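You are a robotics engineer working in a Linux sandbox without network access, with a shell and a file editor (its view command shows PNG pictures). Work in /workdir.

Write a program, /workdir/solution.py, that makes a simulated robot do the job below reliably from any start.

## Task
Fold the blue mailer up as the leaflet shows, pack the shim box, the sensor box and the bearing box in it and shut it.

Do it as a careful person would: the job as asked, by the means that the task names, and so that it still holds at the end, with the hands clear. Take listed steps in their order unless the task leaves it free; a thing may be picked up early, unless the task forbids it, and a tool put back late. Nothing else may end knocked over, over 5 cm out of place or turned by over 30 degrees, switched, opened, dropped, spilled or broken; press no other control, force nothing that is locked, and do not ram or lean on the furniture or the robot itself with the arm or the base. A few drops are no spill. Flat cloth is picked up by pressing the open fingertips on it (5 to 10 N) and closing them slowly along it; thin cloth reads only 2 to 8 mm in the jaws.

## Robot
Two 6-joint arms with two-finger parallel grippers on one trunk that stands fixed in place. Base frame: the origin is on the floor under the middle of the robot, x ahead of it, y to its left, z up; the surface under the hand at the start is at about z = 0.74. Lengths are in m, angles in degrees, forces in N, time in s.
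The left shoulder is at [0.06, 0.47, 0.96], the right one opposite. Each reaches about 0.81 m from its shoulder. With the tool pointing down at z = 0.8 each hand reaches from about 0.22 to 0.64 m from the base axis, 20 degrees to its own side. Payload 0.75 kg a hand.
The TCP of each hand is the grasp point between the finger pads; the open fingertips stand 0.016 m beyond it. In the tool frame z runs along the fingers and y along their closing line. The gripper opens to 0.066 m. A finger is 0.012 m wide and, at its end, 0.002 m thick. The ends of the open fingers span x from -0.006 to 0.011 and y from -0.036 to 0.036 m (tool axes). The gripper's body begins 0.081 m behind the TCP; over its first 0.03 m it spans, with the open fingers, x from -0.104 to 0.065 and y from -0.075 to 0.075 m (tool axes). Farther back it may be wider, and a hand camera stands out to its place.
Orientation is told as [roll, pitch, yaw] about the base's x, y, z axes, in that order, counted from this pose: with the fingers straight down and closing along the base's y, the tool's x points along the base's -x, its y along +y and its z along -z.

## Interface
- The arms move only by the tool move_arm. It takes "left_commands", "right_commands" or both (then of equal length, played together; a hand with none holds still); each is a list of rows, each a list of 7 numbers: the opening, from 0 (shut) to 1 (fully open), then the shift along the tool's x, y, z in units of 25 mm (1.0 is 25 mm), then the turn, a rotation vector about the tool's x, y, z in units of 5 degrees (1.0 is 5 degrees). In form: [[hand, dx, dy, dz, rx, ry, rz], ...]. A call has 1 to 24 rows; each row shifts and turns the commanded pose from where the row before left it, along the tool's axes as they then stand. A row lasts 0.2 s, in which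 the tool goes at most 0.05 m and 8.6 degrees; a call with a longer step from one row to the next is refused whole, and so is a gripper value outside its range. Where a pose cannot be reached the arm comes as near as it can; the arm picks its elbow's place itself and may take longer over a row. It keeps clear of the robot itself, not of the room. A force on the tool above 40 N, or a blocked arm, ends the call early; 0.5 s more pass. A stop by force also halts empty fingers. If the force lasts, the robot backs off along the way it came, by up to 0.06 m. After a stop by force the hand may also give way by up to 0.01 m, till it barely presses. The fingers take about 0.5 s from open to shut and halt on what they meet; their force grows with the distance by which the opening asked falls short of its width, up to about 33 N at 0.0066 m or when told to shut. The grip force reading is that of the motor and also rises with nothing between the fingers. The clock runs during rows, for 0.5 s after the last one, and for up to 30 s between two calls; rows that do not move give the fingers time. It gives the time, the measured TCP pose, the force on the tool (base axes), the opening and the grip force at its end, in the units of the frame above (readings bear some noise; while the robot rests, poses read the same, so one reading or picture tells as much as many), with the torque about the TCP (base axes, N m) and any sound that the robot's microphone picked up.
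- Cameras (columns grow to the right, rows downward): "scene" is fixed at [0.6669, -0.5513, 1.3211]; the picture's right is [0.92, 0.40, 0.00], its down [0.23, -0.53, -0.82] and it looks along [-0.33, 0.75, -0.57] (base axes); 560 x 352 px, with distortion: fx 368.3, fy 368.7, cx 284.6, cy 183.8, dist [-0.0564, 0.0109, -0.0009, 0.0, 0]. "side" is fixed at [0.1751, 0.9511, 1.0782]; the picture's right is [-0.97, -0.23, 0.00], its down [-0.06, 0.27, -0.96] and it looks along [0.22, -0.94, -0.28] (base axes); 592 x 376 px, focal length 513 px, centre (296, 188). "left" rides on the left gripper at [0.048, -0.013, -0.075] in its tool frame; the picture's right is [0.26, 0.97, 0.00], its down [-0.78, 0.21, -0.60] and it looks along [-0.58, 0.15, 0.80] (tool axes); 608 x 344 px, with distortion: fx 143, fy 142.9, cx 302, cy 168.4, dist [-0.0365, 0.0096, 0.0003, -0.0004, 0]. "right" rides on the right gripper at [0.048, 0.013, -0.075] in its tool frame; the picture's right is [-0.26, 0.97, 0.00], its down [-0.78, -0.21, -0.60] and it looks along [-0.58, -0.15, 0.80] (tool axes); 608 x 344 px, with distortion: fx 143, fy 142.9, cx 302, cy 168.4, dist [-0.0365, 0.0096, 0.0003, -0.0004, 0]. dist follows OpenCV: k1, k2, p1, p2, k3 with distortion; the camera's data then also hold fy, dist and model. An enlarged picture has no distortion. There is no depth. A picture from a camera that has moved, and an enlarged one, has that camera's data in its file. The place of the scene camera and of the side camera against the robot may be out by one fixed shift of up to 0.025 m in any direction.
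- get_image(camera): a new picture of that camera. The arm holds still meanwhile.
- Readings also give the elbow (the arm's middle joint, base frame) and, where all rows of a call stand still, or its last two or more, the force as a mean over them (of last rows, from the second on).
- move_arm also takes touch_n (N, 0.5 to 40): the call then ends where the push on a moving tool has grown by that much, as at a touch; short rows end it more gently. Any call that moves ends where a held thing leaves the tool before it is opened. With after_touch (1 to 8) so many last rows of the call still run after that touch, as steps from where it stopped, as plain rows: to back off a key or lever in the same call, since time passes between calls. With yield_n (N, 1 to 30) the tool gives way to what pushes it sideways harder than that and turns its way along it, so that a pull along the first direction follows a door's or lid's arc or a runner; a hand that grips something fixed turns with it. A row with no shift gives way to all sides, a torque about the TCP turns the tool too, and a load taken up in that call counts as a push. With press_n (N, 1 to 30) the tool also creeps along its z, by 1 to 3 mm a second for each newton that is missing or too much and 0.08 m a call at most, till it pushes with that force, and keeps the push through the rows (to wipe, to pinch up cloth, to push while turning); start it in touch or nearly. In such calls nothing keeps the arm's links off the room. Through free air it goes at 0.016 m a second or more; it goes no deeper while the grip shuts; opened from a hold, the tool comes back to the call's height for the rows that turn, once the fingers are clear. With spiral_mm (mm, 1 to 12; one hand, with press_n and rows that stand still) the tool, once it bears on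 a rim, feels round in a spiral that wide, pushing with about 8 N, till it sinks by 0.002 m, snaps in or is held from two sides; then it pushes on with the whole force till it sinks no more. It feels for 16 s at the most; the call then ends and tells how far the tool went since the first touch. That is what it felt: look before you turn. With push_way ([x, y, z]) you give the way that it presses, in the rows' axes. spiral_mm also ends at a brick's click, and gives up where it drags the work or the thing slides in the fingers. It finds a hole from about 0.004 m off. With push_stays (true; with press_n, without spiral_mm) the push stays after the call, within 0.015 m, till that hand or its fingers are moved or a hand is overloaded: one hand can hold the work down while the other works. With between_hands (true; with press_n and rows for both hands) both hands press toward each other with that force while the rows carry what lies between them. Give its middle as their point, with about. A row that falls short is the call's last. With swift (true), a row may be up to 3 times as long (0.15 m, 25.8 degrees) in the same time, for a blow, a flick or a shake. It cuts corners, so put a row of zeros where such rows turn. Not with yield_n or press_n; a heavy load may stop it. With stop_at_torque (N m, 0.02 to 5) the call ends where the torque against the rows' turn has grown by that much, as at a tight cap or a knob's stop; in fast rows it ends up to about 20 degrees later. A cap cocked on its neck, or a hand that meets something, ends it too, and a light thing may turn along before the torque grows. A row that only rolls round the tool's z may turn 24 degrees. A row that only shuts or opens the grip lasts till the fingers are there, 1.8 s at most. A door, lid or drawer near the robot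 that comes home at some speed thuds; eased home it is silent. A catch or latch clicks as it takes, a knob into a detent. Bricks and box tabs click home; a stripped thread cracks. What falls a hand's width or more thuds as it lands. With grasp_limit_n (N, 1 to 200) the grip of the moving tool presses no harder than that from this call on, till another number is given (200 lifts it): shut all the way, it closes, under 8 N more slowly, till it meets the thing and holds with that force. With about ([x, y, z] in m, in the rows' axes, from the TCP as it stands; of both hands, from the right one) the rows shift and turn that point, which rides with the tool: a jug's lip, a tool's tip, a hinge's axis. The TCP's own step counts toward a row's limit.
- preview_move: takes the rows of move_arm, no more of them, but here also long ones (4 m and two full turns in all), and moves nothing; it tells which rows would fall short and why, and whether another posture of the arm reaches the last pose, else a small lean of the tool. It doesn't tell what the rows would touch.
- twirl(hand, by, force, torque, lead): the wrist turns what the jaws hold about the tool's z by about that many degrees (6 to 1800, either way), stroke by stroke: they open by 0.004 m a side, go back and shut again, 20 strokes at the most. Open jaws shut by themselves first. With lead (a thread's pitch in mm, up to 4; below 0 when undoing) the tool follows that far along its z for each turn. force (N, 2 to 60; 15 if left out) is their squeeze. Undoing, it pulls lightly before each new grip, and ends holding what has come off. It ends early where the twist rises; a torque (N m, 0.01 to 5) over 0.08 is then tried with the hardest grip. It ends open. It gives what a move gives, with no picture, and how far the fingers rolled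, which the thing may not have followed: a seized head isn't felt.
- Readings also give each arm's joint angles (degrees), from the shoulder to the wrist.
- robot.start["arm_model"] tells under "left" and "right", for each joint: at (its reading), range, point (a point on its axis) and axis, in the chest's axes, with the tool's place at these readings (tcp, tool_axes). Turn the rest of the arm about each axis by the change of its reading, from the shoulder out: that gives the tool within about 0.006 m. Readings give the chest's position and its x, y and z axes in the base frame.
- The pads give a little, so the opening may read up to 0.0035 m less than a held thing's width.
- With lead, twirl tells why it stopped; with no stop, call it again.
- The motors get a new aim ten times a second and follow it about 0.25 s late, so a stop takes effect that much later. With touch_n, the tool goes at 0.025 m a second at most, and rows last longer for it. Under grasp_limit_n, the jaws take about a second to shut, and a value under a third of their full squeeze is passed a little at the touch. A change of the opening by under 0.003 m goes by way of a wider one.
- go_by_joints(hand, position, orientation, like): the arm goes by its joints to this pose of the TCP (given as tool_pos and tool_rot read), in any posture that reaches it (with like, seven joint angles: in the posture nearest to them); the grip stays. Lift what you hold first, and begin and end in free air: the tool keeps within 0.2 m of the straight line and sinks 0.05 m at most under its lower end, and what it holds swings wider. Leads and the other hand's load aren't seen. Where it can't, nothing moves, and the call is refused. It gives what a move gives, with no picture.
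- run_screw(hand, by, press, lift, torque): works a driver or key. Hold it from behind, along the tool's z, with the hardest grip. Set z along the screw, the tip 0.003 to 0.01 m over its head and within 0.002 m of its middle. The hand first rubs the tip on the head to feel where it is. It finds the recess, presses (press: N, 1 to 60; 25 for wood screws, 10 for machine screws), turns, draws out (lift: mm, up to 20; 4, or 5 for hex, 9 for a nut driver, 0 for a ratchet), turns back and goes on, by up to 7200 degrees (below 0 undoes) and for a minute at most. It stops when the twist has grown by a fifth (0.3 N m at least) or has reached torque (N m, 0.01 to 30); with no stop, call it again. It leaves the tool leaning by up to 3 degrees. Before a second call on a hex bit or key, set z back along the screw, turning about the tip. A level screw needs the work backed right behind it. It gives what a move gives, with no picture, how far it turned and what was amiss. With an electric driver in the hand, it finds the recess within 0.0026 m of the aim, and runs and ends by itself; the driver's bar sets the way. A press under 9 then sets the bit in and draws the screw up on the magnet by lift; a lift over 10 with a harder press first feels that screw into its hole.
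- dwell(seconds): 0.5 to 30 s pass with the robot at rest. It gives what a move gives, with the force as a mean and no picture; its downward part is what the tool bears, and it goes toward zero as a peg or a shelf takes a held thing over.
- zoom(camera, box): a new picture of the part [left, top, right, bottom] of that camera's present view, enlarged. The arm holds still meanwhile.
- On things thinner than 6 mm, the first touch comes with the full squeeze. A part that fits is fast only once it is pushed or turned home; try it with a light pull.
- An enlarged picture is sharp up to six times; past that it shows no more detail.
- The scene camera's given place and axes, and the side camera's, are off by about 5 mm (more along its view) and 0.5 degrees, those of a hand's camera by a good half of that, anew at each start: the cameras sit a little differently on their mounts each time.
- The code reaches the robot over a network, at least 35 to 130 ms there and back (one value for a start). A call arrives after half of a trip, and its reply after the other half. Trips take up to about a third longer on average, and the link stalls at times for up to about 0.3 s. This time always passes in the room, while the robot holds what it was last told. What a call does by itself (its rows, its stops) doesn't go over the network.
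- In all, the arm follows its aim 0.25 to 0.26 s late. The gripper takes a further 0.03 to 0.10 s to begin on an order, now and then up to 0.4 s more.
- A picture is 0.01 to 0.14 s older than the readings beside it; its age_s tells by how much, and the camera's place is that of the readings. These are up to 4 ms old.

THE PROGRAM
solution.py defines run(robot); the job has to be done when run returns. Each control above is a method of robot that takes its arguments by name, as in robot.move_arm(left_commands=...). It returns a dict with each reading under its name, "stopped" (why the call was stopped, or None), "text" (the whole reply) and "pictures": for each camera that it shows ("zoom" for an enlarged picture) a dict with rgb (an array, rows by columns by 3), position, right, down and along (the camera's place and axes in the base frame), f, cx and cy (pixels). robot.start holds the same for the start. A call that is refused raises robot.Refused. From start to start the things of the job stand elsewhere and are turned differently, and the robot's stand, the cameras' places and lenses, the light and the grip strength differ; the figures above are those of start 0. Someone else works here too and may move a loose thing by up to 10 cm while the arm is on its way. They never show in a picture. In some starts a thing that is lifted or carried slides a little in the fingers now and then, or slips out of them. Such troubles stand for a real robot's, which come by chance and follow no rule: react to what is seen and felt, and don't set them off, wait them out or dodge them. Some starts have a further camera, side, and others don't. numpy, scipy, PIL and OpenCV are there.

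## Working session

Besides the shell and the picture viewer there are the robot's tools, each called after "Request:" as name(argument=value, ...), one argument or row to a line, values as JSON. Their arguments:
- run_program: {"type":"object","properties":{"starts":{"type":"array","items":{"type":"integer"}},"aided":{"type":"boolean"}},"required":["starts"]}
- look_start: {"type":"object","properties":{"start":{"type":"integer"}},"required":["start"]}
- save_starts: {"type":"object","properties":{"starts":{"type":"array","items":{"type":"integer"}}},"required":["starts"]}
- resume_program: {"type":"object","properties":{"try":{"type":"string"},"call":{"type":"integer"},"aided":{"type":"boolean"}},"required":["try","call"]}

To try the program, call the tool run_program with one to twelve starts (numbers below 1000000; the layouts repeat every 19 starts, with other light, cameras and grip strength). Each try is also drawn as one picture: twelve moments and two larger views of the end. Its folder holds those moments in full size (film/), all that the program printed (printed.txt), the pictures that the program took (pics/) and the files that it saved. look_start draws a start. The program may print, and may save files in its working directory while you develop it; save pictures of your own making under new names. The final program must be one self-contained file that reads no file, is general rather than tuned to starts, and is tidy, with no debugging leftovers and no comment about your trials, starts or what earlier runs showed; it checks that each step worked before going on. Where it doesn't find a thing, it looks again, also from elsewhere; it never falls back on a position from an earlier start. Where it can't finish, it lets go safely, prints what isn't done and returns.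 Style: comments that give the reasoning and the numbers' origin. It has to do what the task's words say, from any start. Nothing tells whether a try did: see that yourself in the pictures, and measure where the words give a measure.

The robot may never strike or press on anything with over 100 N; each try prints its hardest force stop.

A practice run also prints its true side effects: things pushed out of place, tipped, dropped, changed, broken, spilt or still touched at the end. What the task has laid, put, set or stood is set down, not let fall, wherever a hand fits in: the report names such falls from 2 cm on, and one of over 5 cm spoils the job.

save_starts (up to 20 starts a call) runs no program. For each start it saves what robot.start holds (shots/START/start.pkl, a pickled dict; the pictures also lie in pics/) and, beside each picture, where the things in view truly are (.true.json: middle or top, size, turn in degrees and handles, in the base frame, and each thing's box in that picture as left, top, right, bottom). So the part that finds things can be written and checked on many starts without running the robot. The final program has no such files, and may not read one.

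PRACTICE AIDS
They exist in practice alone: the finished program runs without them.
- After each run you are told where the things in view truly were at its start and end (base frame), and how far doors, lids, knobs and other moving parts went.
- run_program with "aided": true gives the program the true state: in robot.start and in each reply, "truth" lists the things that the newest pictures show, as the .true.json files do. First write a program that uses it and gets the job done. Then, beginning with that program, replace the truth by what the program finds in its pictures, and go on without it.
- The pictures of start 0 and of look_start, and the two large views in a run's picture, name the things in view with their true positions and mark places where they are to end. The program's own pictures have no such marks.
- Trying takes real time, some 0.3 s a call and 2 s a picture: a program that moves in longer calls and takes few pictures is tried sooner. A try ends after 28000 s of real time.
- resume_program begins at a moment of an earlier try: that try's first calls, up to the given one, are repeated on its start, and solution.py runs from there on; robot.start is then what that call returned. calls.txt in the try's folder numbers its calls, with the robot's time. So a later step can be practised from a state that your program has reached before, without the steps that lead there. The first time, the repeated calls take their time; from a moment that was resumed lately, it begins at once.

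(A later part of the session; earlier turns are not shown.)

```bash
cd /workdir && wc -l src/*.py dev/*.py | tail -60
```

```text
    52 dev/dry.py
    27 dev/e1.py
    17 dev/e2.py
    11 dev/env1.py
    48 dev/fit1.py
    66 dev/fit2.py
    25 dev/fit3.py
    19 dev/fit4.py
    32 dev/fit5.py
    27 dev/fitf.py
    18 dev/fitf2.py
    31 dev/fitf3.py
     7 dev/fitf4.py
    30 dev/fitf5.py
    29 dev/fitk.py
   112 dev/harness.py
    43 dev/kin.py
  1083 dev/lib.py
    13 dev/mkck.py
    99 dev/model.py
    10 dev/p1.py
     9 dev/p2.py
     8 dev/p3.py
    14 dev/p4.py
    13 dev/p5.py
    26 dev/p6.py
     5 dev/p7.py
    12 dev/p8.py
    10 dev/p9.py
    70 dev/plan.py
    14 dev/plot.py
    39 dev/rig0.py
    16 dev/show.py
    17 dev/tr.py
     8 dev/vis0.py
    21 dev/x1.py
    13 dev/x10.py
    27 dev/x11.py
    10 dev/x12.py
    36 dev/x13.py
    10 dev/x14.py
    33 dev/x15.py
    31 dev/x16.py
    20 dev/x17.py
    16 dev/x18.py
    19 dev/x19.py
    28 dev/x2.py
    18 dev/x20.py
    18 dev/x21.py
    23 dev/x22.py
    14 dev/x23.py
    11 dev/x24.py
    18 dev/x3.py
    38 dev/x4.py
    21 dev/x5.py
    39 dev/x6.py
    23 dev/x7.py
    28 dev/x8.py
    15 dev/x9.py
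  3763 total
```

```bash
cd /workdir && cat src/a_geom.py src/d_rig.py
```

```text
import re

import cv2
import numpy as np
from scipy.ndimage import map_coordinates
from scipy.optimize import least_squares

# All lengths are in mm and all angles in degrees; the robot's metres are converted on the way in.
SIDE = {"left": 1, "right": -1}
OTHER = {"left": "right", "right": "left"}
TABLE = 740.0
X, Y, Z = np.eye(3)


class GiveUp(Exception):
    """A step did not work and cannot be put right."""


# ---------------------------------------------------------------- geometry

def vec(*values):
    return np.array(values, float)


def unit(v):
    return np.asarray(v, float) / np.linalg.norm(v)


def sind(a):
    return np.sin(np.radians(a))


def cosd(a):
    return np.cos(np.radians(a))


def wrap(a):
    return (a + 180) % 360 - 180


def rot(w):
    """Rotation matrix of a rotation vector."""
    return cv2.Rodrigues(np.radians(np.asarray(w, float)))[0]


def rotvec(R):
    return np.degrees(cv2.Rodrigues(np.ascontiguousarray(R[:3, :3]))[0].ravel())


def pose(R=np.eye(3), p=(0, 0, 0)):
    T = np.eye(4)
    T[:3, :3], T[:3, 3] = R, p
    return T


def inv(T):
    return pose(T[:3, :3].T, -T[:3, :3].T @ T[:3, 3])


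def at(T, points):
    return np.asarray(points, float) @ T[:3, :3].T + T[:3, 3]


def nudge(x):
    """Small pose from a shift and a rotation vector."""
    return pose(rot(x[3:6]), x[:3])


def apart(A, B):
    """Shift and rotation vector that lead from pose A to pose B, in A's axes."""
    D = inv(A) @ B
    return np.r_[D[:3, 3], rotvec(D)]


def turn_about(point, w):
    R = rot(w)
    return pose(R, point - R @ point)


def blend(A, B, t):
    return pose(A[:3, :3] @ rot(t * apart(A, B)[3:]), A[:3, 3] + t * (B[:3, 3] - A[:3, 3]))


def on_table(x, y, yaw):
    return pose(rot(yaw * Z), (x, y, TABLE))


def heading(T):
    return np.degrees(np.arctan2(T[1, 0], T[0, 0]))


# ---------------------------------------------------------------- arm kinematics

DOWN = np.diag([-1.0, 1, -1])           # the tool's axes at roll = pitch = yaw = 0
# From robot.start["arm_model"] with all joints turned back to zero: the arm then stands
# straight up, with a 59.5 mm crank at the elbow.
CRANK, UPPER, FORE, HAND = 59.5, 300.0, 300.0, 199.7
LIMITS = np.array([[-175, 175], [-104, 70], [2, 178], [-175, 175], [-105, 126], [-175, 175]])


def shoulder(h):
    return vec(60, 470 * SIDE[h], 960)


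def links(h, q):
    """Elbow, wrist and tool pose at the six joint angles q."""
    s = -SIDE[h]
    R = rot(s * q[0] * Z) @ rot(q[1] * Y)
    elbow = shoulder(h) + R @ (CRANK, 0, UPPER)
    R = R @ rot(q[2] * Y)
    wrist = elbow + FORE * R[:, 2]
    R = R @ rot(s * q[3] * Z) @ rot(q[4] * Y) @ rot(s * q[5] * Z)
    return elbow, wrist, pose(R, wrist + HAND * R[:, 2])


def forward(h, q):
    return links(h, q)[2]


def inverse(h, T):
    """Joint angles for a tool pose, elbow up and wrist bent down; at full stretch if it is too far."""
    s, R = -SIDE[h], T[:3, :3]
    w = T[:3, 3] - HAND * R[:, 2] - shoulder(h)
    upper, crank = np.hypot(CRANK, UPPER), np.arctan2(CRANK, UPPER)
    bend = np.arccos(np.clip((w @ w - upper ** 2 - FORE ** 2) / (2 * upper * FORE), -1, 1))
    rise = np.arctan2(FORE * np.sin(bend), upper + FORE * np.cos(bend))
    q1, q2, q3 = np.degrees([np.arctan2(w[1], w[0]),
                             np.arctan2(np.hypot(w[0], w[1]), w[2]) - rise - crank, bend + crank])
    M = (rot(q1 * Z) @ rot((q2 + q3) * Y)).T @ R
    q4, q5, q6 = np.degrees([np.arctan2(M[1, 2], M[0, 2]), np.arccos(np.clip(M[2, 2], -1, 1)),
                             np.arctan2(M[2, 1], -M[2, 0])])
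    return vec(s * q1, q2, q3, s * q4, q5, s * q6)


def slack(h, T):
    """Degrees to the nearest joint limit, to a straight elbow or to a straight wrist."""
    q = inverse(h, T)
    return min((q - LIMITS[:, 0]).min(), (LIMITS[:, 1] - q).min(), q[2] - 15, q[4] - 8)


def tilted(toward, tilt, yaw):
    """Tool axes: pointing down with this yaw, then swung by tilt so that the fingers point
    toward that compass direction."""
    return rot(tilt * vec(sind(toward), -cosd(toward), 0)) @ rot(yaw * Z) @ DOWN


def tip(finger=0, gap=0.0):
    """Middle of a fingertip's edge in the tool frame: finger is +1 or -1 along y, 0 for shut jaws."""
    return vec(3.3, finger * gap / 2, 16)


def placed(R, point, part=tip()):
    """The tool pose with axes R that brings this part of the tool to the point."""
    return pose(R, np.asarray(point, float) - R @ part)


# ---------------------------------------------------------------- the arms

# Fitted to where the joints come to rest: each stops short of its command by FRICTION, against
# its last movement, and hangs off it by SAG per metre of the lever that the hand's weight has on it;
# the friction too grows with that lever. STIFFNESS (N m per radian) is the slope of the force
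# reading against each joint's lag.
FRICTION = vec(0.14, 0.1, 0.3, 0.21, 0.23, 0.23)
FRICTION_GROWTH = vec(0, 1.5, 0.63, 0, 0, 0)
SAG = vec(0, 2.04, 1.1, 6.1, 1.0, 0)
WEIGHT_AT = vec(0, 0, -142)
STIFFNESS = vec(65, 280, 280, 20, 100, 10)
FULL_GAP = 66.0
ROW = 0.2
NO_PUSH = np.zeros(3)


class Arm:
    """One arm: what it was told, what it reads and where it truly is."""

    def __init__(self, h, reading):
        self.h = h
        self.error = np.zeros(12)       # joint offsets, shift of the arm's foot, shift of the tool
        self.mount = mount(h)
        self.bias = np.zeros(6)
        self.part = tip()               # the point of the tool that pushes
        self.update(reading)
        self.restart()
        # At the start the arm hangs about 6 mm under a command that points straight down.
        self.command = pose(DOWN, self.read[:3, 3] + (1, 0, 6))

    def update(self, reading):
        roll, pitch, yaw = reading[self.h + "_tool_rot"]
        self.read = pose(rot(yaw * Z) @ rot(pitch * Y) @ rot(roll * X) @ DOWN,
                         1000 * np.array(reading[self.h + "_tool_pos"]))
        self.q = inverse(self.h, self.read)
        self.gap = 1000 * reading[self.h + "_finger_gap"]
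        self.force = np.array(reading[self.h + "_wrist_force"])

    def restart(self):
        """After a stop, the robot's command is the one that keeps the arm where it is."""
        self.aim, self.aim_gap = self.T, min(self.gap, FULL_GAP)
        self.q_aim, self.drag, self.push = self.q, np.zeros(6), NO_PUSH
        self.command = forward(self.h, self.q + self.lead(self.q))

    def true(self, q, error=None):
        e = self.error if error is None else error
        return pose(p=e[6:9]) @ forward(self.h, q + e[:6]) @ pose(p=e[9:])

    def joints(self, T):
        """The readings at which the tool truly has the pose T."""
        e = self.error
        return inverse(self.h, pose(p=-e[6:9]) @ T @ pose(p=-e[9:])) - e[:6]

    @property
    def T(self):
        return self.true(self.q)

    def levers(self, q, point):
        """How far this point of the tool goes for each joint, in metres per radian."""
        here = at(forward(self.h, q), point)
        return np.array([at(forward(self.h, q + 0.01 * e), point) - here for e in np.eye(6)]) / np.radians(10)

    def give(self, way):
        """How far the pushing part gives way to a force along this direction, in mm per newton."""
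        return 1000 * ((self.levers(self.q, self.part) @ way) ** 2 / STIFFNESS).sum()

    def lead(self, q):
        """How far the joints' commands must lie from q to hold the arm there with its push."""
        lever = self.levers(q, WEIGHT_AT)[:, 2]
        return self.bias + SAG * lever + (FRICTION + FRICTION_GROWTH * np.abs(lever)) * self.drag \
            + np.degrees(self.levers(q, self.part) @ self.push / STIFFNESS)

    def learn(self, joints=True, share=0.45):
        """In free air, what is left between aim and reading is partly an error of the lead."""
        self.bias = np.clip(self.bias + joints * share * np.clip(self.q_aim - self.q, -0.8, 0.8), -1.5, 1.5)

    def from_here(self):
        """Plan on from where the tool is, not from where it was meant to be."""
        self.aim, self.q_aim = self.T, self.q

    def row(self, T, gap, push):
        """The row of move_arm that aims the tool at T, leading each joint by its friction."""
        q = self.joints(T)
        if (q < LIMITS[:, 0]).any() or (q > LIMITS[:, 1]).any() or q[2] < 12:
            raise GiveUp("the %s hand cannot reach %s" % (self.h, np.round(T[:3, 3])))
        self.drag, self.push = np.clip(self.drag + (q - self.q_aim) / 0.1, -1, 1), push
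        step = apart(self.command, forward(self.h, q + self.lead(q)))
        step /= max(1, np.linalg.norm(step[:3]) / 49, np.linalg.norm(step[3:]) / 8.5)
        self.command = self.command @ nudge(step)
        self.aim, self.q_aim, self.aim_gap = T, q, gap
        return [float(np.clip(gap / FULL_GAP, 0, 1))] + (step / vec(25, 25, 25, 5, 5, 5)).tolist()


class Rig:
    """Both arms and the cameras, in the true base frame."""

    def __init__(self, robot):
        self.robot = robot
        self.arms = {h: Arm(h, robot.start) for h in SIDE}
        self.scene_fix = np.eye(4)
        self.heard = ""

    def __getitem__(self, h):
        return self.arms[h]

    def take(self, reading):
        for arm in self.arms.values():
            arm.update(reading)
        self.heard += reading["text"]
        return reading

    def move(self, ways, speed=120.0, spin=35.0, free=True, least=0.2, squeeze=None):
        """Lead the hands through their waypoints together. ways maps a hand to a list of poses,
        (pose, gap) or (pose, gap, push); lists are of equal length. Speeds are per second, and a leg
        lasts least seconds or more. free tells that the hands end on nothing firmer than a flap."""
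        plan, before = [], {h: self[h].q for h in ways}
        starts = [(self[h].aim, self[h].aim_gap, self[h].push) for h in ways]
        for legs in zip(*ways.values()):
            ends = [(leg if isinstance(leg, tuple) else (leg,)) for leg in legs]
            ends = [end + start[len(end):] for start, end in zip(starts, ends)]
            steps = [apart(start[0], end[0]) for start, end in zip(starts, ends)]
            seconds = max(max(np.linalg.norm(s[:3]) / speed, np.linalg.norm(s[3:]) / spin, least) for s in steps)
            count = int(np.ceil(seconds / ROW - 1e-6))
            plan += [{h: (blend(A, B, t), gap_a + t * (gap_b - gap_a), push_a + t * (push_b - push_a))
                      for h, (A, gap_a, push_a), (B, gap_b, push_b) in zip(ways, starts, ends)}
                     for t in np.arange(1, count + 1) / count]
            starts = ends
        while plan:
            order = {h + "_commands": [self[h].row(*aims[h]) for aims in plan[:24]] for h in plan[0]}
            if squeeze:
                order["grasp_limit_n"] = squeeze
            reading = self.take(self.robot.move_arm(**order))
            stop = re.search(r"row (\d+).*left the tool", reading["stopped"] or "")
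            if stop:
                # Card that gives way between the jaws reads as a lost grip. The stop has ended every
                # push, so the rest of the way is told to both hands; the caller checks its own grip.
                stay = {h: (arm.aim, arm.aim_gap, arm.push) for h, arm in self.arms.items()}
                plan = [{**stay, **aims} for aims in plan[int(stop[1]) - 1:]]
                for arm in self.arms.values():
                    arm.restart()
            elif reading["stopped"] or "out of reach" in reading["text"]:
                for arm in self.arms.values():
                    arm.restart()
                raise GiveUp("a move was stopped: %s" % (reading["stopped"] or "out of reach"))
            else:
                plan = plan[24:]
        for h in ways:
            if free and not self[h].push.any():
                self[h].learn((self[h].q - before[h]) * self[h].drag > 0.3)
                self[h].q_aim = self[h].q

    def travel(self, goals, speed=220.0):
        """Through free air to these (pose, gap), joint by joint: a straight path may pass a straight wrist."""
        ways = {}
        for h, (T, gap) in goals.items():
            arm = self[h]
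            ways[h] = [(arm.true(q), gap) for q in np.linspace(arm.joints(arm.aim), arm.joints(T), 7)[1:-1]] + [(T, gap)]
        self.move(ways, speed, 40)

    def wait(self, seconds):
        self.take(self.robot.dwell(seconds=float(seconds)))

    def settle(self, *hands, within=0.8):
        """In free air: correct what friction has left between the tools and their aims."""
        biases = {h: self[h].bias for h in hands}
        for _ in range(3):
            off = [h for h in hands if np.linalg.norm(apart(self[h].T, self[h].aim)[:3]) > within]
            if off:
                self.move({h: [self[h].aim] for h in off}, free=False)
            for h in off:
                self[h].learn()
                self[h].q_aim = self[h].q
        for h in hands:
            self[h].bias = biases[h]

    def hold(self, poses, newtons=8.0):
        """Come down from just above these poses until the fingertips rest on the card, and keep it down.
        The push is given to the joints as torques: a command straight down would drag the card along."""
        self.move({h: [pose(p=7 * Z) @ T] for h, T in poses.items()}, 60)
        self.move({h: [pose(p=-2.5 * Z) @ T] for h, T in poses.items()}, 20, free=False)
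        for h in poses:
            self[h].from_here()
            self[h].drag, self[h].push = np.zeros(6), -newtons * Z
        self.move({h: [self[h].aim] * 2 for h in poses})

    def let_up(self, *hands, by=25.0):
        """End a hold and rise straight up."""
        for h in hands:
            self[h].from_here()
            self[h].push = np.zeros(3)
        self.move({h: [self[h].aim, pose(p=by * Z) @ self[h].aim] for h in hands}, 80)

    def look(self, camera, box=None):
        """A picture, with the camera's pose as well as it is known."""
        if box is None:
            view = View(self.robot.get_image(camera=camera)["pictures"][camera])
        else:
            view = View(self.robot.zoom(camera=camera, box=[int(b) for b in box])["pictures"]["zoom"])
        if camera in SIDE:
            view.T = self[camera].T @ self[camera].mount
        elif camera == "scene":
            view.T = self.scene_fix @ view.T
        return view


def parked(h):
    """Beside the work, high enough to pass over anything on the table."""
    return placed(tilted(0, 0, -40 * SIDE[h]), (310, 340 * SIDE[h], 960))


def calibrate(rig, blank):
    """Each hand looks at the flat blank from several poses. One fit then gives the blank's pose and
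    the errors of both arms, so that the fingertips are known against the card to about 1 mm."""
    sights = []
    for h, s in SIDE.items():
        arm, views, qs = rig[h], [], []
        # x and y of the fingertips from the blank's middle, their height, and the tool's lean and yaw
        for x, y, z, toward, tilt, yaw in (
                (40, 150, 110, -60, 5, -30), (50, 60, 120, -10, 30, 20), (130, 60, 110, -60, 25, -30),
                (60, -20, 90, -90, 40, -80), (30, 60, 100, -150, 25, -130), (50, 170, 90, -120, 10, -170)):
            point = blank[:3, 3] + (x, s * y, z)
            point[0], point[1] = max(point[0], 320), s * max(s * point[1], y - 40)
            rig.move({h: [placed(tilted(s * toward, tilt, s * yaw), point)]}, 200, 40)
            views.append(rig.look(h))
            qs.append(arm.q)
        rig.move({h: [parked(h)]}, 200, 40)
        arm.mount = find_mount(h, views, arm.gap)
        for view, q in zip(views, qs):
            view.T = arm.true(q) @ arm.mount
            fit = fit_blank(view, inv(spot_blank(view, blank)[0]) @ view.T)
            if fit:
                # 0.5 mm and 0.1 degrees of play in the joints come on top of the picture's own error
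                spread = np.linalg.inv(fit[1]) + np.diag(np.repeat([0.5, 0.1], 3) ** 2)
                sights.append((h, q, fit[0], np.linalg.cholesky(np.linalg.inv(spread)).T))
        if sum(sight[0] == h for sight in sights) < 4:
            raise GiveUp("the %s hand's camera cannot make out the blank" % h)
    spread = np.r_[np.tile([1, 1, 1, 2, 2, 5, 2, 2, 2, 0.7, 0.7, 0.7], 2), 30, 30, 5]

    def errors(x):
        place = blank @ pose(rot(x[26] * Z), (x[24], x[25], 0))
        return np.concatenate([x / spread] + [
            weight @ apart(seen, inv(place) @ rig[h].true(q, x[:12] if h == "left" else x[12:24]) @ rig[h].mount)
            for h, q, seen, weight in sights])
    x = least_squares(errors, least_squares(errors, np.zeros(27)).x, loss="soft_l1", f_scale=1.5).x
    rig["left"].error, rig["right"].error = x[:12], x[12:24]
    for arm in rig.arms.values():
        arm.aim = arm.true(arm.q_aim)
    return blank @ pose(rot(x[26] * Z), (x[24], x[25], 0))
```

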